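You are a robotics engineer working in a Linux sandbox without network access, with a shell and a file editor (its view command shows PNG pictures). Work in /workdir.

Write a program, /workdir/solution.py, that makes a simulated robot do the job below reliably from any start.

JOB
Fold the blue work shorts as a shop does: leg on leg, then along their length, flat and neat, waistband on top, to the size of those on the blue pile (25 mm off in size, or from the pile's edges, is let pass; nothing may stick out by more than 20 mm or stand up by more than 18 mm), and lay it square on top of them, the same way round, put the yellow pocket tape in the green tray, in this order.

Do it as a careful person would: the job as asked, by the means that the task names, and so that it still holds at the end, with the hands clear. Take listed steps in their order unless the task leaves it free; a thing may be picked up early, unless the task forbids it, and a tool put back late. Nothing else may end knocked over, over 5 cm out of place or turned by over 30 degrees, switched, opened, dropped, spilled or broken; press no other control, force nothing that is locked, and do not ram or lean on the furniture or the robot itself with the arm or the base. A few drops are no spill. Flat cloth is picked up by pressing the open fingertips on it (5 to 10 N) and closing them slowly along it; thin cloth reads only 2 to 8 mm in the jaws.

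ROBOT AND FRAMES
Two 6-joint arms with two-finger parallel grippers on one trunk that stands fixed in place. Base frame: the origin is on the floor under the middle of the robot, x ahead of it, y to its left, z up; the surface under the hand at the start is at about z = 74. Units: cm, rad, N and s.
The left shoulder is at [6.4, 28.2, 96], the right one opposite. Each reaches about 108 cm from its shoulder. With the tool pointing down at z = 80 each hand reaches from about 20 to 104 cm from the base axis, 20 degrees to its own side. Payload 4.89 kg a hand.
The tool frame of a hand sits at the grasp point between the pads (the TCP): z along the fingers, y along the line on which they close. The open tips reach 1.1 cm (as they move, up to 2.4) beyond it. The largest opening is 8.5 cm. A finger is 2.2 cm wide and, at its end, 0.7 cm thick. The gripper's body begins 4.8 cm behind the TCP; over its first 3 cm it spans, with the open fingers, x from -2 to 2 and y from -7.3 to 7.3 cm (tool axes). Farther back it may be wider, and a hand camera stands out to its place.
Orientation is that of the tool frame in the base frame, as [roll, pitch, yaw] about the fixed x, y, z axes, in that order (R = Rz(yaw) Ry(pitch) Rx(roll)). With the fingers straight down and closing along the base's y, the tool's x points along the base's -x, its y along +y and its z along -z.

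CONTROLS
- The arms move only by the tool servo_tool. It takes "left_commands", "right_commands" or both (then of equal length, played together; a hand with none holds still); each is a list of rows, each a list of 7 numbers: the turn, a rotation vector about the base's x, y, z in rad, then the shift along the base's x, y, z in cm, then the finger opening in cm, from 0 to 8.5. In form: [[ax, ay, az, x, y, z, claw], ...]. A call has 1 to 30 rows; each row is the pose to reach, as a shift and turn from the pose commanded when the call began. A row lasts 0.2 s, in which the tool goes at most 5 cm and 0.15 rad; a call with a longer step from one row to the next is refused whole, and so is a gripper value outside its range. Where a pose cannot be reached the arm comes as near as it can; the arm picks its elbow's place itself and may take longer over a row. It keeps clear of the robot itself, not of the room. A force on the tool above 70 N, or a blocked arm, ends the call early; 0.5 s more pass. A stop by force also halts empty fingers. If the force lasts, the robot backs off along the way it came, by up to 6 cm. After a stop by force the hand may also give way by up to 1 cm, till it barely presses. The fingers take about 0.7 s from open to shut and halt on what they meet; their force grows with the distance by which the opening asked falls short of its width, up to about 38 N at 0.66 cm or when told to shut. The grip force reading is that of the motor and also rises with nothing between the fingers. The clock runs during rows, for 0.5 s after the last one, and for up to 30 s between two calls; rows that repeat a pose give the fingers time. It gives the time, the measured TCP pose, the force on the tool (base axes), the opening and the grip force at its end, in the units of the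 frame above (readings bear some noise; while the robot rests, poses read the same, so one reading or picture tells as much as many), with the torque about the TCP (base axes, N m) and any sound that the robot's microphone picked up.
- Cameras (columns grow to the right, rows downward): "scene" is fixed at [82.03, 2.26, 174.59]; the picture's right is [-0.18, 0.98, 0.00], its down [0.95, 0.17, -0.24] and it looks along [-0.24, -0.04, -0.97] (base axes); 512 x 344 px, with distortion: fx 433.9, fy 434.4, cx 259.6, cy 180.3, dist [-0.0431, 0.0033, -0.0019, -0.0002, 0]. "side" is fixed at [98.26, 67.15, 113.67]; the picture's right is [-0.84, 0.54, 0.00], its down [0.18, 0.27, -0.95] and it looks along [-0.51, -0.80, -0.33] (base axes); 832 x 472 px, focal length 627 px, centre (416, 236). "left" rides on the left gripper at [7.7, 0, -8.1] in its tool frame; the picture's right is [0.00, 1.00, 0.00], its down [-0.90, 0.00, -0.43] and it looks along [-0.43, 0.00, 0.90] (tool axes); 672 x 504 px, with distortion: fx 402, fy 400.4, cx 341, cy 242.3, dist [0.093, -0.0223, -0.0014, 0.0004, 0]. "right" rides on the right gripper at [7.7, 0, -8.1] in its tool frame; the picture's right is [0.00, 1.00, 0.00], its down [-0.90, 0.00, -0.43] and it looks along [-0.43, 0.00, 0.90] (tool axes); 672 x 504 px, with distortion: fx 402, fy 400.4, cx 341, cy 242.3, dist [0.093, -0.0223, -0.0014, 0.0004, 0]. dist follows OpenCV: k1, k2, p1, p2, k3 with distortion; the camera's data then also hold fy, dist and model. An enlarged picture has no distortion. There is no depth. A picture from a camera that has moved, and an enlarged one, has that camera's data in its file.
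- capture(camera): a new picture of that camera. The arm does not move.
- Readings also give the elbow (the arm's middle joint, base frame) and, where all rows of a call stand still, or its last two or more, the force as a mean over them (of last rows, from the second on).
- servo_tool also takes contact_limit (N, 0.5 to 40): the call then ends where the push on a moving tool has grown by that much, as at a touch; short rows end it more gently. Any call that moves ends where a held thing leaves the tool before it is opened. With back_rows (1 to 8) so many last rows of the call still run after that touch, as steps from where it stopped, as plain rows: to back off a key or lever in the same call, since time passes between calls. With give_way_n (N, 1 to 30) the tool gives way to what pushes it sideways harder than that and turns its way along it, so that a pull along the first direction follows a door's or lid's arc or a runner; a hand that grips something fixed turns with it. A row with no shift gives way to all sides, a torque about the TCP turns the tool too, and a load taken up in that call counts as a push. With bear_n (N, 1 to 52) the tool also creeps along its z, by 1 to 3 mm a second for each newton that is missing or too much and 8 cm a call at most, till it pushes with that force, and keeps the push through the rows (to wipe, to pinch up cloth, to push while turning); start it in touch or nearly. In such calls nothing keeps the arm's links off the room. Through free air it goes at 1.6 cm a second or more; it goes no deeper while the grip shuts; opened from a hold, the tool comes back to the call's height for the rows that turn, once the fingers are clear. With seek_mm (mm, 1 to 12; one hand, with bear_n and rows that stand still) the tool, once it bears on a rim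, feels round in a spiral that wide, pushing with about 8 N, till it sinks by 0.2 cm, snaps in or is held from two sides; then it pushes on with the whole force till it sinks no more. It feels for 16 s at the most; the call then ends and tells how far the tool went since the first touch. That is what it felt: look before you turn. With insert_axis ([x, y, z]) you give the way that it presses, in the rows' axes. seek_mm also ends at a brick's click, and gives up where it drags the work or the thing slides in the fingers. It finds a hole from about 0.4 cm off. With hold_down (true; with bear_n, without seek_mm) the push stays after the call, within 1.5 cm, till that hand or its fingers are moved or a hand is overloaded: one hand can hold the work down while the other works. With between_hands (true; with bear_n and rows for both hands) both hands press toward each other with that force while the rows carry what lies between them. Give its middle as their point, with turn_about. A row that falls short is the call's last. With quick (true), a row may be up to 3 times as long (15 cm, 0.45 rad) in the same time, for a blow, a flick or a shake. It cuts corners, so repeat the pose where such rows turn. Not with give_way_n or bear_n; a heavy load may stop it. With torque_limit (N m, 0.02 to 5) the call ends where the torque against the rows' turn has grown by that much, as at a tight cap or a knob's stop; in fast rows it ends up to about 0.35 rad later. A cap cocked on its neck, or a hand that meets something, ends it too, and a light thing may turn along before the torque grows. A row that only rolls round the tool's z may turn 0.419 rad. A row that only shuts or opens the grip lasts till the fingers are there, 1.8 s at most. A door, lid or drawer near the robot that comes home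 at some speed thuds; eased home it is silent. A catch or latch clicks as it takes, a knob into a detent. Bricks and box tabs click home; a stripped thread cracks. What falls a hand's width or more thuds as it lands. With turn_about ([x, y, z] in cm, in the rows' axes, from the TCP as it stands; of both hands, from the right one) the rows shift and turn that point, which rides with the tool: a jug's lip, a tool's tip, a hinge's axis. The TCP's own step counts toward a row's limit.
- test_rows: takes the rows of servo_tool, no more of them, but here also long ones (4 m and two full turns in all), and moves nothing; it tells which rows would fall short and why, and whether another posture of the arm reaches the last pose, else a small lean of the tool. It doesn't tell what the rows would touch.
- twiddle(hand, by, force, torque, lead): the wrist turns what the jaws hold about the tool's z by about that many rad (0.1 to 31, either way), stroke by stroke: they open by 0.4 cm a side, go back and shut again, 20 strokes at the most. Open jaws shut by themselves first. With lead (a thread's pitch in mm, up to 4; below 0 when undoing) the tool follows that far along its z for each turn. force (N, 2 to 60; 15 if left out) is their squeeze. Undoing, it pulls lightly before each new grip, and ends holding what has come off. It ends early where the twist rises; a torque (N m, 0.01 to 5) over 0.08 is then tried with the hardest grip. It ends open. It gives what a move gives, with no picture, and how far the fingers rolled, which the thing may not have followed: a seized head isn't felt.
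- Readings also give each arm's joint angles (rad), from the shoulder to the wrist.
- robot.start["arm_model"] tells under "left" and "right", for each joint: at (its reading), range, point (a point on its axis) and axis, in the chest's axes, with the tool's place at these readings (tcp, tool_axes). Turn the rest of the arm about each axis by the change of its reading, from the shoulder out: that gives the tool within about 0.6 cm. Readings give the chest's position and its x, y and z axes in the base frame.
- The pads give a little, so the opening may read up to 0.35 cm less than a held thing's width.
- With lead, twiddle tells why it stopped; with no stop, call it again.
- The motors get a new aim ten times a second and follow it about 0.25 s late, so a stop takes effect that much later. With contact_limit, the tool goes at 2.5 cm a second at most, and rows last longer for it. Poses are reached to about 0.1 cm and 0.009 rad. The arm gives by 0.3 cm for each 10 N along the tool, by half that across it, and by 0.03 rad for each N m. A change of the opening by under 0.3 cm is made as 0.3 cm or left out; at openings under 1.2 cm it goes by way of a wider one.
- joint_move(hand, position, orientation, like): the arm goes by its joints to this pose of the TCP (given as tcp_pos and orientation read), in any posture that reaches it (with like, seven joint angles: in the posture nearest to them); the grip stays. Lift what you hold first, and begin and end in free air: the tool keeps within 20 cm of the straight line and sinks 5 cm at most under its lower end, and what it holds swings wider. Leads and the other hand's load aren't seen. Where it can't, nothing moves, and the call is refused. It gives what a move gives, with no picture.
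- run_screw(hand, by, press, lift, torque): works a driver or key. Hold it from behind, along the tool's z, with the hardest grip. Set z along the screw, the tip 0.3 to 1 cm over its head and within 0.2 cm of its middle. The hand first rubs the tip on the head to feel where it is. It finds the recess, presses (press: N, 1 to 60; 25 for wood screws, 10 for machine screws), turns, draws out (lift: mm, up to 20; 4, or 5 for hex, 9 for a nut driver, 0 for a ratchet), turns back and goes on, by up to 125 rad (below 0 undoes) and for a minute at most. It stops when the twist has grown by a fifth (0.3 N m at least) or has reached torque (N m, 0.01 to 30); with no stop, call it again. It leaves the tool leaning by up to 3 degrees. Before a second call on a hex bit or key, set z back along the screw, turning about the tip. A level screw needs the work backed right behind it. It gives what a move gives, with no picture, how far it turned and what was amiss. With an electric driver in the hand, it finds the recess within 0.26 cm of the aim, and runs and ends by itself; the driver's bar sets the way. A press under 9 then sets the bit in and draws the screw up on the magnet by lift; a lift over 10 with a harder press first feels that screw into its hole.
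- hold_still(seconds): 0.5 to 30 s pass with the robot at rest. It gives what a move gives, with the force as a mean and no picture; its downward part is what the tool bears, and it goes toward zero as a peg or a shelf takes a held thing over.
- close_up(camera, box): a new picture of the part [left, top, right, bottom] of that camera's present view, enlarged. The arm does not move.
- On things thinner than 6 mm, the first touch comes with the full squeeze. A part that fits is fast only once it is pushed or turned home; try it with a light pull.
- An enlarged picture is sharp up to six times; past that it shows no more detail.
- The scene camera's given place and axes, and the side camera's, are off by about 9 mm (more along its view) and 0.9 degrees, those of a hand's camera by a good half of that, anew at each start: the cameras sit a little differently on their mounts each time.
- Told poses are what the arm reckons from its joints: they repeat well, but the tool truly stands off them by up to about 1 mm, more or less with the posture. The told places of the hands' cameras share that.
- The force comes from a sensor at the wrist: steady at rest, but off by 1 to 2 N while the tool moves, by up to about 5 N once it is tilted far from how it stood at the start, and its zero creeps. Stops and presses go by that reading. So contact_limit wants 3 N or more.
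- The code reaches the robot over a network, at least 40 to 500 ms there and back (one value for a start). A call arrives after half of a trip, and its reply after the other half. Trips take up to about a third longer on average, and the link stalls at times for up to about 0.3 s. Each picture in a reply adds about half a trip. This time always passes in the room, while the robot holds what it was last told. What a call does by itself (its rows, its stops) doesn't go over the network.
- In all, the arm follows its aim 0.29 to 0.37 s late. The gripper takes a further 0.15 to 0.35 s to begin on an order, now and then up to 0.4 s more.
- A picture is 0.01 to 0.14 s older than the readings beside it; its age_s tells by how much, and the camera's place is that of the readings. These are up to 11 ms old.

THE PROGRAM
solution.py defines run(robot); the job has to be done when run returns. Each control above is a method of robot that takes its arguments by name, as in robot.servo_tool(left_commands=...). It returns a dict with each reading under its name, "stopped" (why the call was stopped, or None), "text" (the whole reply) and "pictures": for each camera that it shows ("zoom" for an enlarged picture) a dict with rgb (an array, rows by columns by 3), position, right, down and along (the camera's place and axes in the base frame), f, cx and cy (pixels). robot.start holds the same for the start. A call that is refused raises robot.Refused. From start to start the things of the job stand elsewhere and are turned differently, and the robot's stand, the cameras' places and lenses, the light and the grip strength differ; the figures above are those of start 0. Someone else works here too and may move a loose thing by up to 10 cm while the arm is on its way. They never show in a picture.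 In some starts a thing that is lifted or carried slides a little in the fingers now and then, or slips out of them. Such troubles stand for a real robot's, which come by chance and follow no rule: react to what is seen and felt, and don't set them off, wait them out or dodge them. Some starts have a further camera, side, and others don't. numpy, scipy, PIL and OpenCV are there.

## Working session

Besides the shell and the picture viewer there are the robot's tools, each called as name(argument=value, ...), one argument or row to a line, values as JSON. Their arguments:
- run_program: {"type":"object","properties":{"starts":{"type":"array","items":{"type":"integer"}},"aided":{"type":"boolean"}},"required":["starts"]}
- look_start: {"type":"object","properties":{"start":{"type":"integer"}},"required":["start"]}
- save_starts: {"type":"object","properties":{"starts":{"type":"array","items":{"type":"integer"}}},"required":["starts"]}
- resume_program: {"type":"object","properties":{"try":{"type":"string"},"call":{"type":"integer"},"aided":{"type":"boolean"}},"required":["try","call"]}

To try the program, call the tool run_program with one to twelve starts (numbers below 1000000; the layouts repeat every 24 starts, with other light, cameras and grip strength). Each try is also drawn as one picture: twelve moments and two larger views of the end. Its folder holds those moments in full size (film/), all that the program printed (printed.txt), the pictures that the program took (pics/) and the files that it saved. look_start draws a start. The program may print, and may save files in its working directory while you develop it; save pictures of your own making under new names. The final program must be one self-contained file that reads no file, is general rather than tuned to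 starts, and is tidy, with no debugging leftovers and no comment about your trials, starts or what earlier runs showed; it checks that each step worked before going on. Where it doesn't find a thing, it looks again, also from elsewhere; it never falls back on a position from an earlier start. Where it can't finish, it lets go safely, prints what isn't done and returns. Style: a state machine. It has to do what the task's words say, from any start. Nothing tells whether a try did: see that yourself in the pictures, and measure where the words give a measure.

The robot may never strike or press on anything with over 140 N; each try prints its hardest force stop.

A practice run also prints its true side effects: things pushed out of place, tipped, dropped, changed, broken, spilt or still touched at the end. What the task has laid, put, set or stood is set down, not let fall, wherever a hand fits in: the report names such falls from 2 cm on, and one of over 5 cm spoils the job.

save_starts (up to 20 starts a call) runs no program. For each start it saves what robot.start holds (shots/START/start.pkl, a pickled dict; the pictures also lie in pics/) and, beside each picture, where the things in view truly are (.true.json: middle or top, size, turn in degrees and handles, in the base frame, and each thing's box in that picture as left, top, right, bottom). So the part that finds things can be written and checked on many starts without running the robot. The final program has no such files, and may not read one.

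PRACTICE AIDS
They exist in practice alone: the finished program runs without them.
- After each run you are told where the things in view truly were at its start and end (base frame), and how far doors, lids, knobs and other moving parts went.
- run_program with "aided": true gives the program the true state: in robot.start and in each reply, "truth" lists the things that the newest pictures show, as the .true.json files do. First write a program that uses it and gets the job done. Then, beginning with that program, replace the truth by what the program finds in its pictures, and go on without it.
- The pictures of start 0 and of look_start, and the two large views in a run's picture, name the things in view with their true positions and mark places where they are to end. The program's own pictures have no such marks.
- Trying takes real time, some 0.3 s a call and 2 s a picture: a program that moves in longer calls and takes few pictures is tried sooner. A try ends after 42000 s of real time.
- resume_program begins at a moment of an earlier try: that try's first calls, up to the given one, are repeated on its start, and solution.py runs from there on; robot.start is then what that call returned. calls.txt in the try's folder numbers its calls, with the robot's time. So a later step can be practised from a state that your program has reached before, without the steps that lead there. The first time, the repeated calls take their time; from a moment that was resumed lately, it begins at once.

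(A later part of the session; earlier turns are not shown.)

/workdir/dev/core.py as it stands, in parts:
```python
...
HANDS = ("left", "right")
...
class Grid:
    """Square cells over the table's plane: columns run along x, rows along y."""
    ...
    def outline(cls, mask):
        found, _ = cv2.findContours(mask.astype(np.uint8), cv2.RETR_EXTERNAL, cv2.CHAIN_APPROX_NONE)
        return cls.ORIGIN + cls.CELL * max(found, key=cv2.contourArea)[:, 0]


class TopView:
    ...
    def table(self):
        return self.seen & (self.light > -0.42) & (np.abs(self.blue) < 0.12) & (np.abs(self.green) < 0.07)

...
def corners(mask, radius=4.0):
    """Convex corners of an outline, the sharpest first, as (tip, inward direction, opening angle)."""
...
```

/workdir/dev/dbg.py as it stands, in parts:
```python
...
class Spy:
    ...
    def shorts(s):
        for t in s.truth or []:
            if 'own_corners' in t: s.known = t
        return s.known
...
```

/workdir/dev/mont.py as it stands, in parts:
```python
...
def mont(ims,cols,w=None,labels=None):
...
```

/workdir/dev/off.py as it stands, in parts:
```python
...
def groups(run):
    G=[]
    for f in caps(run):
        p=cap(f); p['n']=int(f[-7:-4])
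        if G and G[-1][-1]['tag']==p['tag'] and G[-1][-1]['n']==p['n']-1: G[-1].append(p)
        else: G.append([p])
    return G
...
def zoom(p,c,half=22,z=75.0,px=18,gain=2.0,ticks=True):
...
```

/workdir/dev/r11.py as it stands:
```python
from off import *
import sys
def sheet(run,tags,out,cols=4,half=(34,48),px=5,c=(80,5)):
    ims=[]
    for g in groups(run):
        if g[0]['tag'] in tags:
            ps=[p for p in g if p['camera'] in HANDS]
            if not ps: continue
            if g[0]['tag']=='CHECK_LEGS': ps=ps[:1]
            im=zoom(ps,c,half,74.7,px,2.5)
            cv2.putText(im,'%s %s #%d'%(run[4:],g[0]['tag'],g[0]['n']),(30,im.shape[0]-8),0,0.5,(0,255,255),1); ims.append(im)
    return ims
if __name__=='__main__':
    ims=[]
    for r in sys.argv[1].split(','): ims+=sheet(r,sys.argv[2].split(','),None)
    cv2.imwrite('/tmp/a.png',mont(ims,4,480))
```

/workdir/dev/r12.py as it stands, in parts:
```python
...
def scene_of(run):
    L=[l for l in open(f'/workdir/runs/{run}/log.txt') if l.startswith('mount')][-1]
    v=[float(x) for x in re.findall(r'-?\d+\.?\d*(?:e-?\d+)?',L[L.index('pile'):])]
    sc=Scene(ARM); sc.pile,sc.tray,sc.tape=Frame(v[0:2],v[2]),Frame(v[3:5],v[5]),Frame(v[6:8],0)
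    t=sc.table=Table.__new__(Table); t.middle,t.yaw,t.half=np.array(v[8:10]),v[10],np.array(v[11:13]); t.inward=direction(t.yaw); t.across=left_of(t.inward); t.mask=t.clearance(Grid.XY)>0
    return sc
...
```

```bash
cd /workdir; for r in 011_start25 011_start29 011_start34 011_start43 011_start47; do echo $r; tail -n 8 runs/$r/printed.txt | cut -c1-400;  grep -A8 "== LIFT_HEAP" runs/$r/log.txt | head -9 | cut -c1-150;  grep -A3 "== TAKE_TAIL" runs/$r/log.txt | head -3 | cut -c1-150; done
```

```text
011_start25
REGRIP: a pinch missed the cloth
REGRIP: a pinch missed the cloth
REGRIP: an arm fell short
TAKE_TAIL: stopped in row 18 (left hand): the held thing left the tool; the commanded pose is now the measured one
REGRIP: a pinch missed the cloth
Not done: fold the shorts and lay them on the pile
Not done: put the tape in the tray
SURVEY CALIBRATE PARK_TAPE INSPECT LIFT_HEAP TAKE_TAIL SPREAD INSPECT REGRIP INSPECT REGRIP INSPECT REGRIP INSPECT REGRIP INSPECT REGRIP TAKE_TAIL INSPECT REGRIP SPREAD INSPECT REGRIP t 247
== LIFT_HEAP
  #24 rows 8 wall 123 t 35.4  L [63.8  2.4 76.7] F[0.3 0.4 0.7] o4.55
       own [[79.4, 7.3, 74.1], [80.6, -10.3, 74.1], [76.3, 0.7, 76.1], [79.3, 1.7, 76.8]] neck [80.8, 6.9, 76.4] top 82.0 open 0.21
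  #25 rows 12 wall 443 t 45.2  L [64.   2.4 76.8] F[ 1.  -0.3  7.4] o0.63
       own [[78.7, 7.4, 74.1], [80.6, -10.3, 74.1], [76.2, 0.7, 76.1], [79.0, 1.8, 76.8]] neck [80.2, 7.1, 76.5] top 81.9 open 0.2
  #26 rows 2 wall 482 t 46.6  L [63.7  2.5 80.3] F[ 0.9  0.2 -0.9] o0.59
       own [[78.0, 7.4, 74.1], [80.6, -10.3, 74.1], [75.9, 0.7, 76.1], [78.6, 1.8, 76.7]] neck [79.6, 7.1, 76.4] top 81.9 open 0.2
== TAKE_TAIL
  #27 rows 30 wall 652 t 53.7  L [ 71.   33.  100.9] F[-0.1  0.1 -0.5] o0.53 R [ 44.  -46.  115.9] F[-0.2 -0.2  0.3] o8.50
== TAKE_TAIL
  #27 rows 30 wall 652 t 53.7  L [ 71.   33.  100.9] F[-0.1  0.1 -0.5] o0.53 R [ 44.  -46.  115.9] F[-0.2 -0.2  0.3] o8.50
       own [[72.7, 39.7, 83.8], [61.3, 4.9, 74.2], [71.0, 8.5, 74.1], [77.0, 14.3, 74.1]] neck [80.6, 6.4, 74.4] top 100.6 open 0.31
011_start29
layout 5 direct True unpinch False droop 44.0
REGRIP: a pinch missed the cloth
REGRIP: a pinch missed the cloth
REGRIP: a pinch missed the cloth
end C [21.2, 2.3, 78.0] W [19.3, 20.2, 78.5] [18.8, 19.2, 77.8] H [15.9, 30.0, 78.4] [12.6, 26.8, 77.8] top 84.1 box [[0.2, 1.4], [1.3, 29.5], [16.8, 30.5], [21.2, 2.3]]
patted C [21.3, 2.0, 77.4] W [19.6, 20.0, 78.3] [18.8, 19.2, 77.6] H [15.9, 30.0, 78.4] [12.6, 26.8, 77.8] top 83.3 box [[0.0, 1.4], [1.3, 29.5], [16.9, 30.5], [21.3, 2.0]]
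SURVEY CALIBRATE PARK_TAPE INSPECT LIFT_HEAP TAKE_TAIL SPREAD INSPECT REGRIP INSPECT REGRIP INSPECT REGRIP INSPECT REGRIP SPREAD INSPECT LEG_ON_LEG CHECK_LEGS FOLD LEG_ON_LEG CHECK_LEGS FOLD STACK CHECK_STACK STOW_TAPE CHECK_TAPE t 319
== LIFT_HEAP
  #24 rows 8 wall 114 t 31.6  L [75.   7.6 76.7] F[0.7 0.4 1.3] o4.51
       own [[91.0, 13.0, 74.1], [92.5, -4.6, 74.1], [88.0, 6.3, 76.1], [91.0, 7.4, 76.8]] neck [92.3, 12.6, 76.4] top 82.0 open 0.21
  #25 rows 12 wall 253 t 35.7  L [75.1  7.6 76.8] F[ 0.6 -0.3  7.5] o0.65
       own [[90.6, 13.0, 74.1], [92.5, -4.6, 74.1], [87.9, 6.3, 76.1], [90.8, 7.5, 76.8]] neck [92.0, 12.7, 76.5] top 81.9 open 0.2
  #26 rows 2 wall 294 t 36.9  L [74.9  7.6 80.3] F[ 0.2 -0.9  0.1] o0.55
       own [[90.0, 13.1, 74.1], [92.5, -4.6, 74.1], [87.7, 6.3, 76.0], [90.5, 7.5, 76.8]] neck [91.5, 12.8, 76.4] top 81.9 open 0.2
== TAKE_TAIL
  #27 rows 30 wall 481 t 43.7  L [ 79.2  42.9 101. ] F[-0.1 -1.3  0. ] o0.55 R [ 44. -46. 116.] F[ 0.1  0.3 -0.1] o8.52
== TAKE_TAIL
  #27 rows 30 wall 481 t 43.7  L [ 79.2  42.9 101. ] F[-0.1 -1.3  0. ] o0.55 R [ 44. -46. 116.] F[ 0.1  0.3 -0.1] o8.52
       own [[81.2, 49.2, 83.1], [68.5, 18.3, 74.2], [77.8, 19.0, 74.2], [87.0, 24.9, 74.2]] neck [88.0, 14.8, 74.6] top 100.5 open 0.3
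011_start34
layout 10 direct True unpinch False droop 36.0
end C [18.5, 3.7, 77.7] W [15.6, 19.1, 77.3] [13.2, 14.8, 77.3] H [15.8, 28.5, 78.0] [12.6, 27.8, 78.1] top 83.7 box [[-0.2, 26.8], [15.2, 29.2], [19.0, 1.1], [1.0, 0.1]]
patted C [18.5, 3.6, 77.5] W [15.5, 19.2, 77.3] [13.2, 14.8, 77.3] H [15.8, 28.5, 78.0] [12.6, 27.8, 78.1] top 83.2 box [[0.6, 27.5], [15.3, 29.1], [18.8, 0.8], [1.2, 0.1]]
SURVEY CALIBRATE PARK_TAPE INSPECT LIFT_HEAP TAKE_TAIL SPREAD INSPECT REGRIP SPREAD INSPECT LEG_ON_LEG CHECK_LEGS FOLD STACK CHECK_STACK STOW_TAPE CHECK_TAPE t 228
== LIFT_HEAP
  #24 rows 8 wall 108 t 30.5  L [68.4  2.3 76.8] F[-0.5 -0.3  2.4] o4.55
       own [[83.9, 7.1, 74.1], [84.9, -10.5, 74.1], [80.7, 0.6, 76.1], [83.7, 1.6, 76.8]] neck [85.3, 6.7, 76.4] top 82.0 open 0.21
  #25 rows 12 wall 294 t 36.1  L [68.5  2.3 77. ] F[-2.1 -1.6  7.2] o0.60
       own [[83.5, 7.2, 74.1], [84.9, -10.5, 74.1], [80.7, 0.6, 76.1], [83.5, 1.7, 76.8]] neck [84.9, 6.8, 76.5] top 81.9 open 0.2
  #26 rows 2 wall 329 t 37.2  L [68.4  2.4 80.4] F[ 0.4 -0.4  0. ] o0.60
       own [[83.0, 7.2, 74.1], [84.9, -10.5, 74.1], [80.4, 0.6, 76.1], [83.3, 1.7, 76.8]] neck [84.5, 6.9, 76.4] top 81.9 open 0.2
== TAKE_TAIL
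  #27 rows 30 wall 518 t 44.1  L [ 73.  33. 101.] F[-0.7 -0.3  0.4] o0.57 R [ 44. -46. 116.] F[ 0.3  0.  -0.2] o8.48
== TAKE_TAIL
  #27 rows 30 wall 518 t 44.1  L [ 73.  33. 101.] F[-0.7 -0.3  0.4] o0.57 R [ 44. -46. 116.] F[ 0.3  0.  -0.2] o8.48
       own [[74.8, 40.0, 84.0], [64.7, 6.1, 74.2], [74.5, 9.0, 74.1], [80.0, 14.5, 74.1]] neck [83.8, 6.5, 74.4] top 100.4 open 0.31
011_start43
layout 19 direct True unpinch True droop 28.0
end C [14.1, 2.0, 78.2] W [16.6, 20.4, 77.7] [13.3, 14.3, 77.4] H [13.5, 27.1, 77.8] [12.7, 29.0, 77.4] top 82.9 box [[0.3, 27.9], [14.8, 27.2], [13.4, 0.6], [1.5, 0.5]]
patted C [14.1, 2.0, 78.2] W [16.6, 20.4, 77.7] [13.3, 14.3, 77.4] H [13.5, 27.1, 77.8] [12.7, 29.0, 77.4] top 82.8 box [[0.2, 28.0], [14.8, 27.2], [13.3, 0.5], [1.3, 0.6]]
SURVEY CALIBRATE PARK_TAPE INSPECT LIFT_HEAP TAKE_TAIL SPREAD INSPECT LEG_ON_LEG CHECK_LEGS FOLD STACK CHECK_STACK STOW_TAPE CHECK_TAPE t 224
== LIFT_HEAP
  #24 rows 8 wall 122 t 34.6  L [62.6 11.1 76.6] F[-0.5 -0.2  1. ] o4.52
       own [[78.6, 15.3, 74.1], [78.8, -2.3, 74.1], [75.2, 8.9, 76.1], [78.2, 9.8, 76.8]] neck [79.9, 14.8, 76.4] top 82.0 open 0.21
  #25 rows 12 wall 282 t 39.5  L [62.6 11.1 76.9] F[-0.4 -2.   7.3] o0.73
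       own [[78.1, 15.4, 74.1], [78.8, -2.3, 74.1], [75.1, 8.9, 76.1], [78.0, 9.9, 76.8]] neck [79.5, 15.0, 76.5] top 81.9 open 0.2
  #26 rows 2 wall 323 t 40.7  L [62.6 11.2 80.3] F[ 0.3  0.1 -0.6] o0.63
       own [[77.6, 15.4, 74.1], [78.8, -2.3, 74.1], [74.8, 8.9, 76.1], [77.7, 9.9, 76.8]] neck [79.1, 15.0, 76.4] top 81.9 open 0.2
== TAKE_TAIL
  #27 rows 30 wall 517 t 47.6  L [ 66.8  39.2 101. ] F[ 0.1 -0.3 -0.8] o0.63 R [ 44. -46. 116.] F[-0.2 -0.3 -0.1] o8.51
== TAKE_TAIL
  #27 rows 30 wall 517 t 47.6  L [ 66.8  39.2 101. ] F[ 0.1 -0.3 -0.8] o0.63 R [ 44. -46. 116.] F[-0.2 -0.3 -0.1] o8.51
       own [[66.7, 46.1, 83.7], [59.5, 14.1, 74.2], [69.5, 15.3, 74.1], [73.7, 19.6, 74.1]] neck [77.7, 11.9, 74.4] top 100.5 open 0.3
011_start47
layout 23 direct False unpinch False droop 36.0
SPREAD: stopped in row 8 (right hand): the held thing left the tool; the commanded pose is now the measured one
time cap
Not done: fold the shorts and lay them on the pile
Not done: put the tape in the tray
SURVEY CALIBRATE PARK_TAPE INSPECT LIFT_HEAP TAKE_TAIL SPREAD INSPECT LIFT_HEAP TAKE_TAIL SPREAD INSPECT REGRIP SPREAD INSPECT OPEN_OUT INSPECT LEG_ON_LEG CHECK_LEGS LEG_ON_LEG CHECK_LEGS INSPECT REGRIP SPREAD t 284
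== LIFT_HEAP
  #24 rows 8 wall 137 t 39.4  L [78.2  3.5 76.7] F[-0.5  1.3  1. ] o4.49
       own [[94.7, 3.6, 74.1], [90.5, -13.5, 74.1], [89.8, -1.7, 76.1], [92.9, -1.6, 76.8]] neck [95.8, 2.8, 76.4] top 82.0 open 0.21
  #25 rows 12 wall 263 t 43.2  L [78.4  3.5 77. ] F[0.  0.1 7.4] o0.64
       own [[94.2, 3.9, 74.1], [90.5, -13.5, 74.1], [89.7, -1.7, 76.1], [92.7, -1.5, 76.8]] neck [95.5, 3.1, 76.5] top 81.9 open 0.2
  #26 rows 2 wall 319 t 45.1  L [78.2  3.5 80.3] F[ 1.   0.4 -1. ] o0.53
       own [[93.6, 4.1, 74.1], [90.5, -13.5, 74.1], [89.4, -1.6, 76.1], [92.4, -1.4, 76.7]] neck [95.0, 3.3, 76.4] top 81.9 open 0.2
== TAKE_TAIL
  #27 rows 30 wall 507 t 52.1  L [ 76.5  35.3 101. ] F[-0.3  0.6 -1. ] o0.48 R [ 44.  -45.9 116. ] F[0.2 0.  0.1] o8.51
== TAKE_TAIL
  #27 rows 30 wall 507 t 52.1  L [ 76.5  35.3 101. ] F[-0.3  0.6 -1. ] o0.48 R [ 44.  -45.9 116. ] F[0.2 0.  0.1] o8.51
       own [[74.9, 40.3, 83.9], [68.8, 7.1, 74.2], [78.0, 12.3, 74.1], [81.5, 18.5, 74.1]] neck [87.3, 9.4, 74.3] top 100.4 open 0.3
```

```bash
cd /workdir/dev; python3 r12.py 011_start25,011_start29,011_start34,011_start36,011_start43,011_start47 2>&1 | tail -3
```

```text
(no output)
```

View /tmp/a.png

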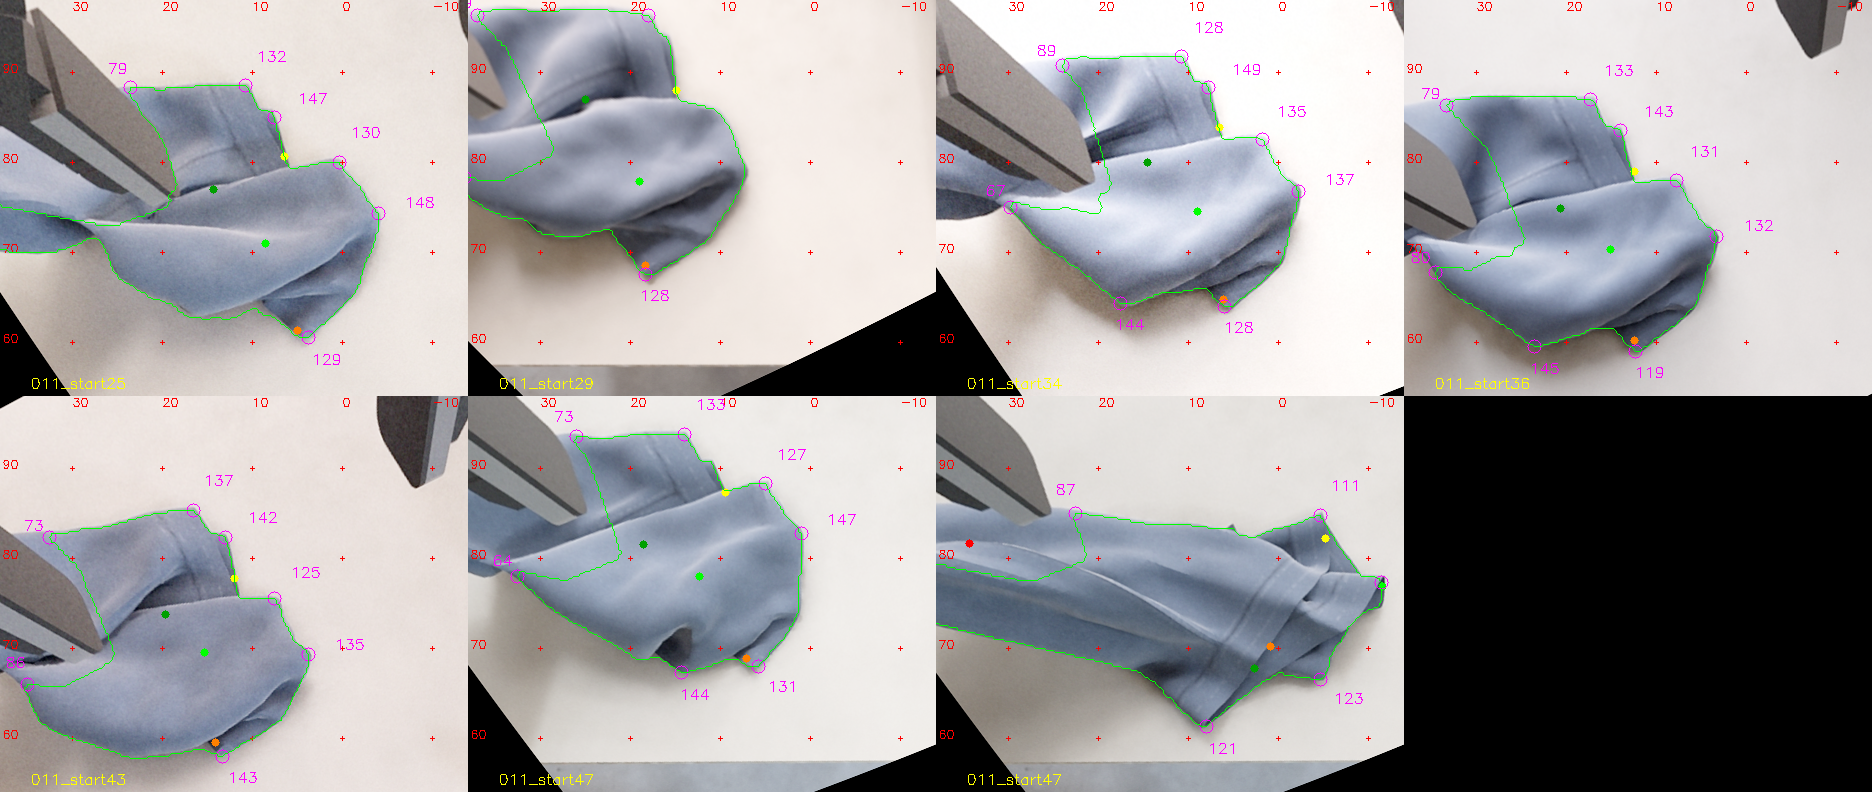

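```bash
cd /workdir; for r in 011_start25 011_start29; do echo $r; awk '/== REGRIP/{f=1} /== INSPECT|== SPREAD|== TAKE/{f=0} f' runs/$r/log.txt | grep -v "capture" | cut -c1-175; done; cd dev; python3 r11.py 011_start25,011_start29 INSPECT
```

```text
011_start25
== REGRIP
  #41 rows 10 wall 1578 t 92.0  L [63.4 36.3 76.7] F[0.4 0.1 0.1] o4.51 R [ 51.5 -39.3  76.7] F[ 0.2 -0.5  1.1] o4.51
       own [[64.3, 36.5, 74.1], [59.2, -15.3, 74.3], [76.9, -9.5, 74.1], [90.3, 11.6, 74.2]] neck [87.8, 5.7, 74.6] top 78.3 open 0.59
  #42 rows 12 wall 1690 t 96.3  L [63.5 36.3 76.7] F[-0.9 -0.7  6.9] o0.24 R [ 51.7 -39.3  76.4] F[ 0.5 -1.3  9.9] o0.00
       own [[63.8, 36.1, 74.1], [59.2, -15.3, 74.3], [76.9, -9.5, 74.1], [90.3, 11.6, 74.2]] neck [87.8, 5.7, 74.6] top 78.3 open 0.58
  #43 rows 3 wall 1737 t 97.8  L [63.3 35.4 80.3] F[-0.2  0.3 -0.5] o0.24 R [ 51.5 -38.2  80.3] F[-0.2 -0.3 -0.4] o0.00
       own [[62.6, 35.9, 75.6], [59.2, -15.3, 74.3], [76.9, -9.5, 74.1], [90.3, 11.6, 74.2]] neck [87.8, 5.7, 74.6] top 79.5 open 0.58
  #44 rows 8 wall 1816 t 100.9  L [63.4 36.4 82.2] F[-0.1  0.2 -0.6] o3.04 R [ 51.5 -39.2  82.2] F[ 0.6 -0.1 -1. ] o3.01
       own [[63.1, 36.7, 74.1], [59.2, -15.3, 74.3], [76.9, -9.5, 74.1], [90.3, 11.6, 74.2]] neck [87.8, 5.7, 74.6] top 78.3 open 0.59
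TROUBLE Trouble('a pinch missed the cloth')
== trouble
== REGRIP
  #50 rows 10 wall 1851 t 108.7  L [63.  36.6 76.7] F[-0.1  0.6  0. ] o4.51 R [ 51.6 -33.5  76.7] F[-0.1 -0.4  0.4] o4.51
       own [[63.1, 36.7, 74.1], [59.2, -15.3, 74.3], [76.9, -9.5, 74.1], [90.3, 11.6, 74.2]] neck [87.8, 5.7, 74.6] top 78.3 open 0.59
  #51 rows 12 wall 2113 t 119.0  L [63.2 36.6 76.6] F[0.7 1.  6.6] o0.66 R [ 51.8 -33.5  76.4] F[ 1.7 -2.1  7.3] o0.00
       own [[63.3, 36.3, 74.9], [59.2, -15.3, 74.3], [76.9, -9.5, 74.1], [90.3, 11.6, 74.2]] neck [87.8, 5.6, 74.6] top 78.3 open 0.58
  #52 rows 3 wall 2165 t 121.2  L [62.8 35.7 80.4] F[ 0.1  0.4 -0.5] o0.32 R [ 51.5 -32.5  80.4] F[-0.8 -0.1  0.2] o0.00
       own [[62.9, 35.4, 78.7], [59.2, -15.3, 74.3], [76.9, -9.5, 74.1], [90.3, 11.6, 74.2]] neck [87.8, 5.7, 74.6] top 80.9 open 0.57
  #53 rows 8 wall 2221 t 124.2  L [63.1 36.7 82.1] F[-0.2  0.1 -0.6] o3.04 R [ 51.5 -33.5  82.2] F[-1.   0.2 -0.3] o3.01
       own [[62.3, 36.3, 74.7], [59.2, -15.3, 74.3], [76.9, -9.5, 74.1], [90.3, 11.6, 74.2]] neck [87.8, 5.7, 74.6] top 78.3 open 0.59
TROUBLE Trouble('a pinch missed the cloth')
== trouble
== REGRIP
  #59 rows 10 wall 2262 t 134.2  L [62.  36.8 76.7] F[0.1 0.2 0. ] o4.51 R [ 51.5 -34.3  76.7] F[-0.4  0.5  0.1] o4.51
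       own [[62.3, 36.4, 74.7], [59.2, -15.3, 74.3], [76.9, -9.5, 74.1], [90.3, 11.6, 74.2]] neck [87.8, 5.7, 74.6] top 78.3 open 0.59
  #60 rows 12 wall 2523 t 143.9  L [62.1 36.9 76.6] F[-0.7 -0.2  5.4] o0.66 R [ 51.7 -34.3  76.4] F[ 2.  -1.9  7.2] o0.00
       own [[62.4, 36.6, 75.2], [59.2, -15.3, 74.3], [76.9, -9.5, 74.1], [90.3, 11.6, 74.2]] neck [87.8, 5.7, 74.6] top 78.3 open 0.58
  #61 rows 3 wall 2582 t 146.1  L [62.  35.9 80.4] F[-0.1  0.4 -0.7] o0.32 R [ 51.6 -33.3  80.3] F[-0.7 -0.6 -1.2] o0.00
       own [[62.2, 35.5, 79.1], [59.2, -15.3, 74.3], [76.9, -9.5, 74.1], [90.3, 11.6, 74.2]] neck [87.8, 5.7, 74.6] top 81.1 open 0.57
  #62 rows 8 wall 2640 t 149.2  L [62.1 37.  82.2] F[-0.2  0.1 -0.3] o3.04 R [ 51.6 -34.2  82.2] F[-0.8 -0.1 -0.2] o3.04
       own [[61.5, 36.4, 75.0], [59.2, -15.3, 74.3], [76.9, -9.5, 74.1], [90.3, 11.6, 74.2]] neck [87.8, 5.7, 74.6] top 78.3 open 0.59
TROUBLE Trouble('a pinch missed the cloth')
== trouble
== REGRIP
  #68 rows 10 wall 2673 t 156.8  L [61.2 37.4 76.7] F[0.  0.5 0.2] o4.48 R [ 51.5 -37.   76.7] F[-0.1  0.2  0.7] o4.48
       own [[61.5, 36.4, 74.9], [59.2, -15.3, 74.3], [76.9, -9.5, 74.1], [90.3, 11.6, 74.2]] neck [87.8, 5.7, 74.6] top 78.3 open 0.59
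  #69 rows 12 wall 2908 t 166.2  L [61.4 37.5 76.7] F[-1.4  0.8  7.2] o0.66 R [ 51.7 -37.   76.4] F[ 2.4 -0.2  7.2] o0.00
       own [[61.9, 36.5, 75.6], [59.2, -15.3, 74.3], [76.9, -9.5, 74.1], [90.3, 11.6, 74.2]] neck [87.8, 5.7, 74.6] top 78.3 open 0.58
  #70 rows 3 wall 2942 t 167.7  L [61.1 36.3 80.3] F[-0.1 -0.1 -0.7] o0.45 R [ 51.5 -36.   80.4] F[-0.1 -0.2 -0.8] o0.00
       own [[61.7, 35.4, 79.3], [59.2, -15.3, 74.3], [76.9, -9.5, 74.1], [90.3, 11.6, 74.2]] neck [87.8, 5.7, 74.6] top 81.3 open 0.57
  #71 rows 8 wall 2997 t 170.8  L [61.2 37.4 82.1] F[ 0.1  0.4 -0.4] o3.04 R [ 51.6 -37.   82.2] F[ 0.1 -0.8 -0.8] o3.01
       own [[60.9, 36.2, 75.4], [59.2, -15.3, 74.3], [76.9, -9.5, 74.1], [90.3, 11.6, 74.2]] neck [87.8, 5.7, 74.6] top 78.3 open 0.59
TROUBLE Trouble('a pinch missed the cloth')
== trouble
== REGRIP
  #77 rows 9 wall 3042 t 179.8  L [88.9 14.5 76.6] F[ 0.1 -0.3  1.8] o4.51 R [49.   7.3 76.8] F[-0.1 -0.3  0. ] o4.51
       own [[60.9, 36.2, 75.4], [59.2, -15.3, 74.3], [76.9, -9.5, 74.1], [90.3, 11.7, 74.1]] neck [87.8, 5.6, 74.5] top 77.9 open 0.59
  #78 rows 12 wall 3297 t 189.1  L [89.  14.6 76.8] F[-1.9  0.6  7.6] o0.66 R [49.1  7.3 68.7] F[ 0.2 -0.3  0.2] o0.00
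       own [[60.9, 36.2, 75.3], [59.2, -15.3, 74.3], [77.8, -9.5, 74.1], [89.6, 13.3, 74.1]] neck [88.0, 7.0, 74.4] top 77.8 open 0.58
TROUBLE Trouble('an arm fell short')
== trouble
== REGRIP
  #87 rows 9 wall 3509 t 201.8  L [91.8 19.6 76.7] F[-0.6 -0.1  2.6] o4.55 R [87.8 -0.3 76.8] F[ 0.6 -0.7  0.1] o4.48
       own [[63.2, 36.7, 74.5], [60.6, -14.3, 74.4], [89.6, -3.2, 74.3], [95.8, 18.6, 74.2]] neck [93.3, 14.0, 75.3] top 78.3 open 0.61
  #88 rows 12 wall 3887 t 211.9  L [91.9 19.6 76.9] F[-0.3  0.4  7.5] o0.80 R [88.  -0.2 76.8] F[ 0.3 -0.5  6.4] o0.73
       own [[63.2, 36.7, 74.5], [60.6, -14.2, 74.4], [90.3, -2.3, 74.5], [95.1, 18.8, 74.2]] neck [92.8, 14.4, 74.8] top 78.3 open 0.6
  #89 rows 3 wall 3944 t 213.4  L [91.6 18.7 80.3] F[-0.3  0.6 -0.8] o0.73 R [87.2  0.2 80.2] F[-0.5 -0.5 -0.1] o0.63
       own [[63.2, 36.7, 74.5], [60.6, -14.2, 74.4], [89.4, -1.8, 77.9], [93.6, 18.7, 75.1]] neck [92.6, 13.6, 77.1] top 80.2 open 0.59
== REGRIP
  #98 rows 10 wall 4369 t 235.2  L [51.5 29.2 76.7] F[ 0.1 -0.1 -0.1] o4.48 R [ 51.5 -39.8  76.6] F[ 1.1 -0.3 -0.3] o4.51
       own [[91.3, 15.2, 74.1], [80.2, -12.7, 74.2], [47.2, -3.6, 75.0], [59.3, 19.5, 75.5]] neck [51.4, 13.1, 76.8] top 79.5 open 0.55
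  #99 rows 12 wall 4379 t 239.1  L [51.7 29.3 76.4] F[2.5 0.2 6.8] o0.00 R [ 51.7 -39.7  76.4] F[ 1.6 -0.8  6.4] o0.00
       own [[91.3, 15.2, 74.1], [80.2, -12.7, 74.2], [47.2, -3.6, 75.0], [59.3, 19.5, 75.5]] neck [51.4, 13.1, 76.8] top 79.5 open 0.55
  #100 rows 3 wall 4385 t 240.6  L [51.3 28.2 80.4] F[ 0.2  0.2 -0.5] o0.00 R [ 51.3 -38.8  80.3] F[ 0.3 -0.3 -0.5] o0.00
       own [[91.3, 15.2, 74.1], [80.2, -12.7, 74.2], [47.2, -3.6, 75.0], [59.3, 19.5, 75.5]] neck [51.4, 13.1, 76.8] top 79.5 open 0.55
  #101 rows 8 wall 4396 t 244.3  L [51.6 29.3 82.2] F[ 0.1  0.3 -0.5] o3.01 R [ 51.5 -39.7  82.1] F[-0.6 -0.1 -0.7] o3.01
       own [[91.3, 15.2, 74.1], [80.2, -12.7, 74.2], [47.2, -3.6, 75.0], [59.3, 19.5, 75.5]] neck [51.4, 13.1, 76.8] top 79.5 open 0.55
TROUBLE Trouble('a pinch missed the cloth')
== trouble
  #104 rows 7 wall 4409 t 247.4  L [ 46.   29.9 114.9] F[-0.1  0.2 -0.5] o8.50 R [ 46.  -30.1 115. ] F[-0.4 -0.1  0.5] o8.50
       own [[91.3, 15.2, 74.1], [80.2, -12.7, 74.2], [47.2, -3.6, 75.0], [59.3, 19.5, 75.5]] neck [51.4, 13.1, 76.8] top 79.5 open 0.55
011_start29
== REGRIP
  #39 rows 9 wall 1222 t 74.5  L [97.4 49.7 76.7] F[ 0.4 -0.5  0.5] o4.49 R [62.7 -4.3 76.7] F[0.6 0.1 1. ] o4.51
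       own [[78.0, 47.6, 74.3], [71.5, -7.2, 74.1], [76.6, 0.5, 74.2], [102.4, 23.6, 75.4]] neck [92.6, 9.9, 74.3] top 78.4 open 0.59
  #40 rows 12 wall 1400 t 80.0  L [97.6 49.8 75.8] F[-0.5  0.2  7.3] o0.00 R [62.8 -4.2 76.9] F[-1.7  1.6  7.1] o0.79
       own [[77.9, 47.6, 74.3], [71.4, -7.7, 74.1], [76.6, 0.2, 74.2], [102.4, 23.6, 75.4]] neck [92.6, 9.9, 74.3] top 78.4 open 0.58
  #41 rows 3 wall 1447 t 81.4  L [96.9 48.8 80.3] F[-0.6 -0.7  0.1] o0.00 R [63.1 -3.5 80.3] F[ 0.2  0.2 -0.9] o0.68
       own [[77.9, 47.6, 74.3], [71.3, -7.7, 74.2], [76.6, 0.2, 74.2], [102.4, 23.6, 75.4]] neck [92.6, 9.9, 74.3] top 79.7 open 0.58
  #42 rows 8 wall 1514 t 84.5  L [97.2 49.7 82.2] F[-0.1 -0.4  0.2] o3.00 R [62.7 -4.3 82.2] F[-0.1 -0.5 -0.3] o3.04
       own [[77.9, 47.6, 74.3], [71.8, -7.8, 74.1], [76.6, 0.2, 74.2], [102.4, 23.6, 75.4]] neck [92.6, 9.9, 74.3] top 78.4 open 0.58
TROUBLE Trouble('a pinch missed the cloth')
== trouble
== REGRIP
  #48 rows 9 wall 1546 t 90.9  L [87.8 49.8 76.6] F[ 0.4 -0.4  0.8] o4.51 R [62.6 -3.9 76.7] F[0.3 0.  0.5] o4.49
       own [[77.9, 47.6, 74.3], [71.8, -7.8, 74.1], [76.6, 0.2, 74.2], [102.4, 23.6, 75.4]] neck [92.6, 9.9, 74.3] top 78.4 open 0.58
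  #49 rows 12 wall 1696 t 96.1  L [87.8 49.8 75.8] F[-1.4 -1.   9.8] o0.00 R [62.7 -3.9 76.7] F[-0.3  0.3  6.1] o0.84
       own [[77.8, 47.6, 74.3], [71.0, -8.2, 74.3], [76.6, 0.0, 74.2], [102.4, 23.6, 75.4]] neck [92.5, 9.8, 74.3] top 78.4 open 0.58
  #50 rows 3 wall 1749 t 97.5  L [87.3 48.9 80.2] F[ 0.3 -1.   1.1] o0.00 R [63.  -3.  80.3] F[ 0.2  0.1 -0.9] o0.79
       own [[77.8, 47.6, 74.3], [70.5, -7.9, 74.4], [76.6, 0.0, 74.2], [102.4, 23.6, 75.4]] neck [92.5, 9.8, 74.4] top 80.4 open 0.57
  #51 rows 8 wall 1833 t 100.7  L [87.8 49.8 82.2] F[0.7 0.  1.2] o3.00 R [62.6 -3.9 82.2] F[-0.1 -0.1 -1.1] o3.04
       own [[77.8, 47.6, 74.3], [71.2, -7.9, 74.1], [76.6, 0.0, 74.2], [102.4, 23.6, 75.4]] neck [92.5, 9.8, 74.4] top 78.4 open 0.58
TROUBLE Trouble('a pinch missed the cloth')
== trouble
== REGRIP
  #57 rows 9 wall 1865 t 107.0  L [88.1 49.8 76.7] F[ 0.1 -0.2  0.8] o4.49 R [62.6 -3.7 76.6] F[ 0.2 -0.2  0. ] o4.51
       own [[77.8, 47.6, 74.3], [71.2, -8.0, 74.2], [76.6, 0.0, 74.2], [102.4, 23.6, 75.4]] neck [92.5, 9.8, 74.4] top 78.4 open 0.58
  #58 rows 12 wall 1978 t 110.6  L [88.1 49.7 75.8] F[-2.5 -0.9  9.9] o0.00 R [62.8 -3.7 76.7] F[1.3 0.7 5.3] o0.76
       own [[77.7, 47.6, 74.2], [70.2, -8.2, 75.1], [76.6, -0.2, 74.2], [102.4, 23.7, 75.4]] neck [92.5, 9.7, 74.4] top 78.4 open 0.57
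  #59 rows 3 wall 2029 t 112.0  L [87.6 48.8 80.1] F[ 0.7 -0.7  0.6] o0.00 R [63.  -2.9 80.3] F[ 0.2  0.  -0.9] o0.72
       own [[77.7, 47.6, 74.2], [69.6, -8.0, 75.3], [76.6, -0.1, 74.2], [102.4, 23.7, 75.4]] neck [92.5, 9.7, 74.4] top 81.0 open 0.57
  #60 rows 8 wall 2124 t 115.6  L [88.1 49.8 82.2] F[ 0.2 -0.9  0.8] o3.00 R [62.6 -3.7 82.2] F[ 0.1 -0.3 -0.3] o3.00
       own [[77.7, 47.6, 74.2], [70.7, -9.2, 75.3], [76.6, -0.1, 74.2], [102.4, 23.7, 75.4]] neck [92.5, 9.7, 74.4] top 78.4 open 0.58
TROUBLE Trouble('a pinch missed the cloth')
== trouble
== REGRIP
  #66 rows 8 wall 2163 t 121.7  L [78.9 47.9 76.7] F[ 0.4 -0.8  0.6] o4.49 R [62.2 -3.6 76.6] F[0.6 0.3 0.1] o4.49
       own [[77.2, 47.8, 74.1], [70.6, -9.1, 75.3], [76.6, -0.1, 74.2], [102.4, 23.7, 75.4]] neck [92.5, 9.7, 74.4] top 78.2 open 0.58
  #67 rows 12 wall 2462 t 131.9  L [79.  47.9 76.7] F[-0.2 -1.1  8.1] o0.60 R [62.3 -3.6 76.7] F[0.3 0.8 7.4] o0.76
       own [[77.5, 47.1, 74.5], [69.7, -8.7, 75.3], [76.6, -0.2, 74.2], [102.4, 23.7, 75.4]] neck [92.5, 9.6, 74.4] top 78.1 open 0.57
  #68 rows 3 wall 2526 t 134.0  L [78.6 46.9 80.3] F[-0.4 -0.6 -0.2] o0.29 R [62.4 -2.7 80.3] F[-0.2 -0.1 -1.4] o0.72
       own [[77.3, 46.0, 78.0], [69.0, -8.1, 75.2], [76.6, -0.2, 74.2], [102.4, 23.7, 75.4]] neck [92.5, 9.6, 74.4] top 81.2 open 0.56
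```

View /tmp/a.png

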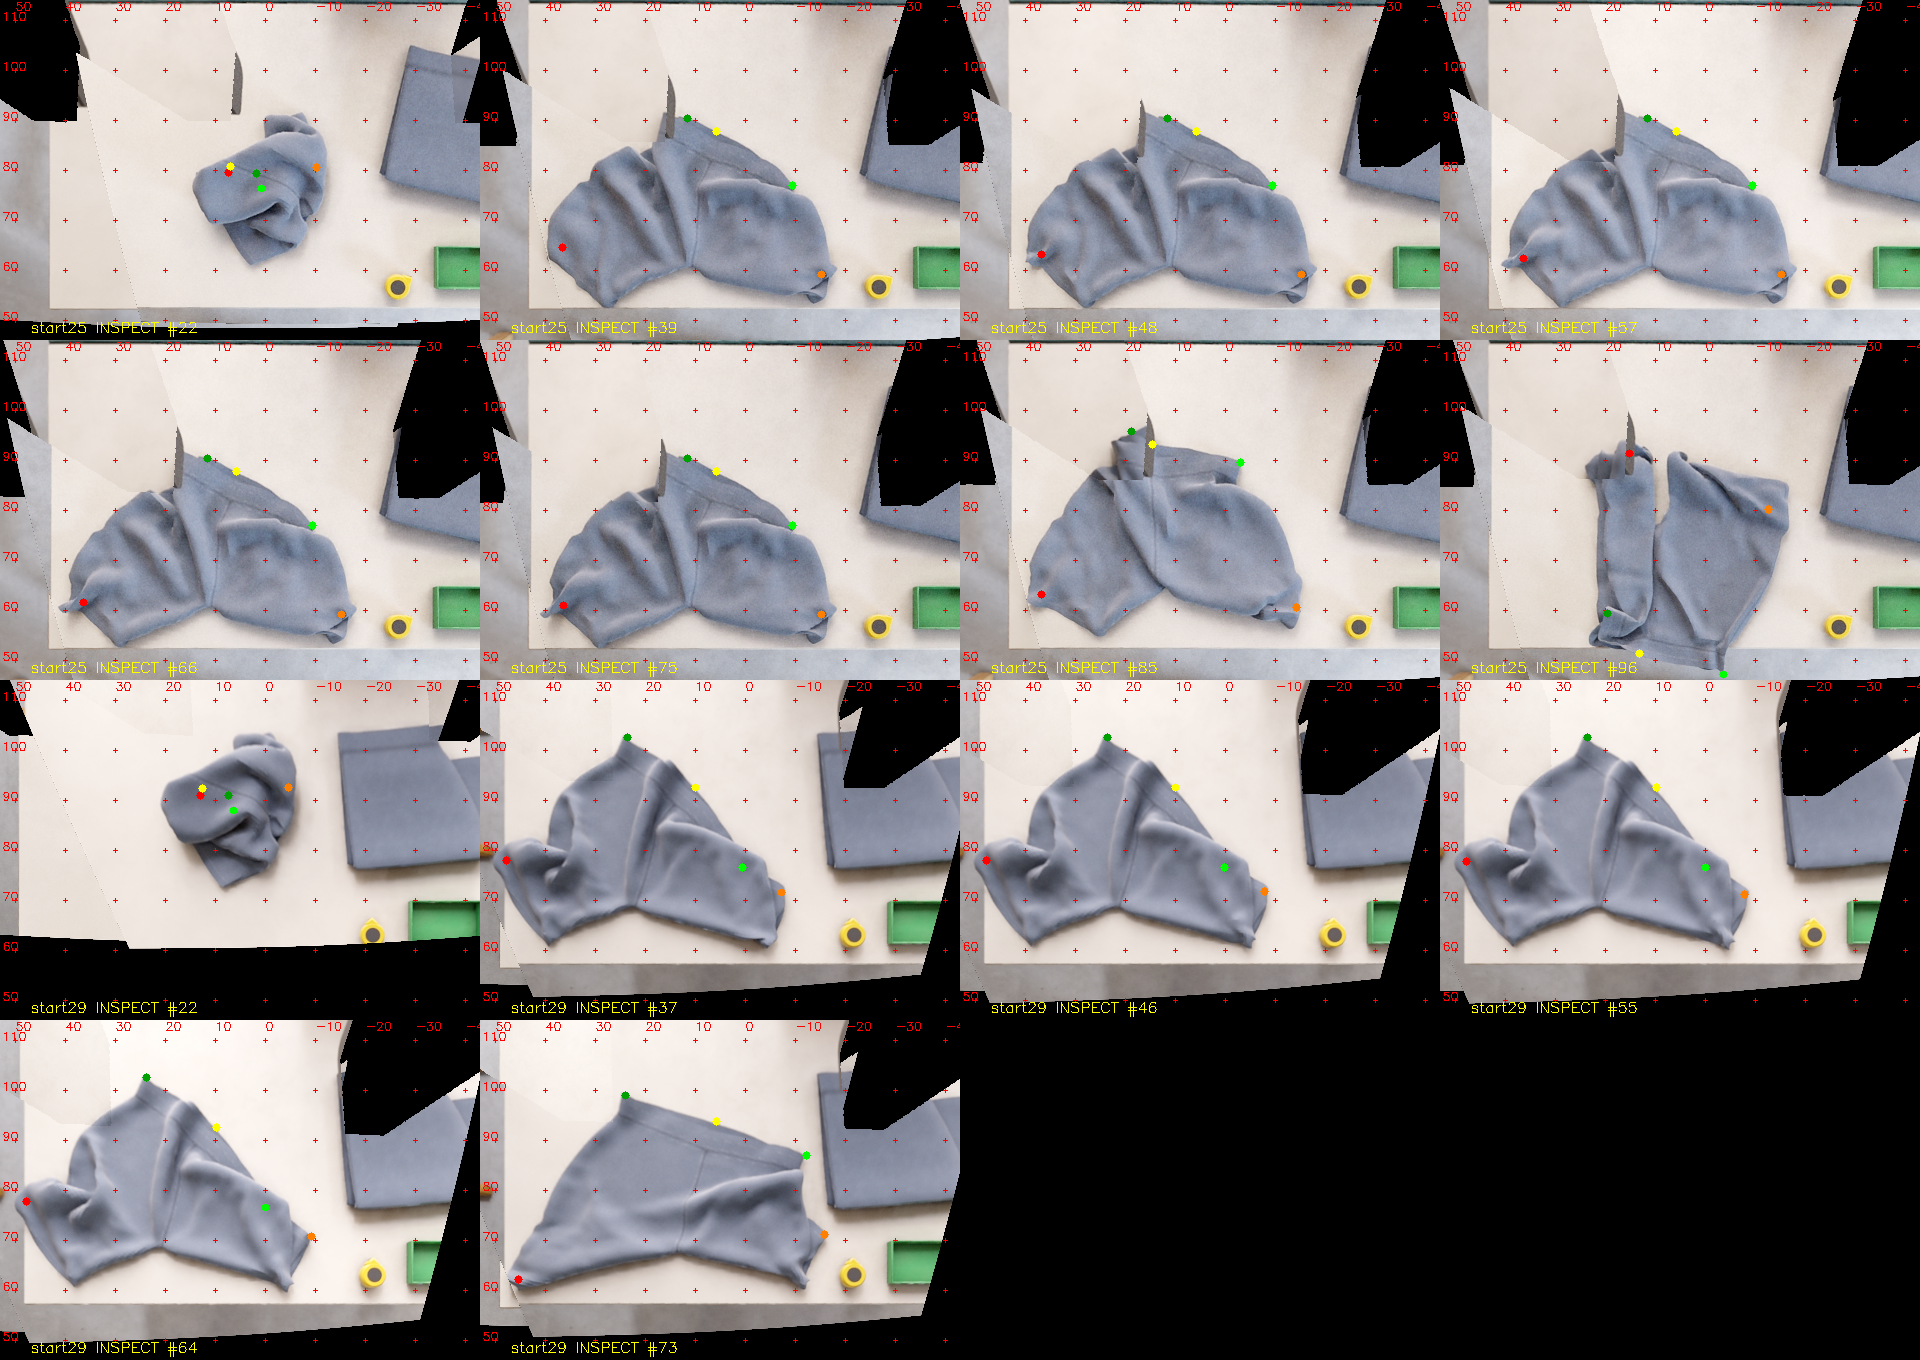

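```bash
cd /workdir/dev; cat > r13.py <<'E'
from r12 import *
ims=[]
for spec in sys.argv[1].split(','):
    r,ns=spec.split(':'); sc=scene_of(r); ns=[int(n) for n in ns.split('+')]
    for g in groups(r):
        if g[0]['n'] not in ns: continue
        ps=[p for p in g if p['camera'] in HANDS]; sh=sc.shorts(ps); c=(80,0); H=(40,62); k=7; im=zoom(ps,c,H,74.7,k,2.0)
        px=lambda p:(int((c[1]+H[1]-p[1])*k),int((c[0]+H[0]-p[0])*k))
        cv2.polylines(im,[np.array([px(p) for p in Grid.outline(sh.mask)])],True,(0,255,0),1)
        cv2.polylines(im,[np.array([px(p) for p in Grid.outline(sc.table.mask)])],True,(255,0,0),1)
        for tip,way,ang in corners(sh.mask,3.0): cv2.circle(im,px(tip),7,(255,0,255),1); cv2.putText(im,'%d'%ang,px(tip-3*way),0,0.5,(255,0,255),1)
        cv2.putText(im,'%s %d'%(r,g[0]['n']),(30,im.shape[0]-8),0,0.5,(0,255,255),1); ims.append(im)
cv2.imwrite('/tmp/a.png',mont(ims,2,868))
E
python3 r13.py 011_start25:39+96,011_start29:37,011_start34:39
```

```text
(no output)
```

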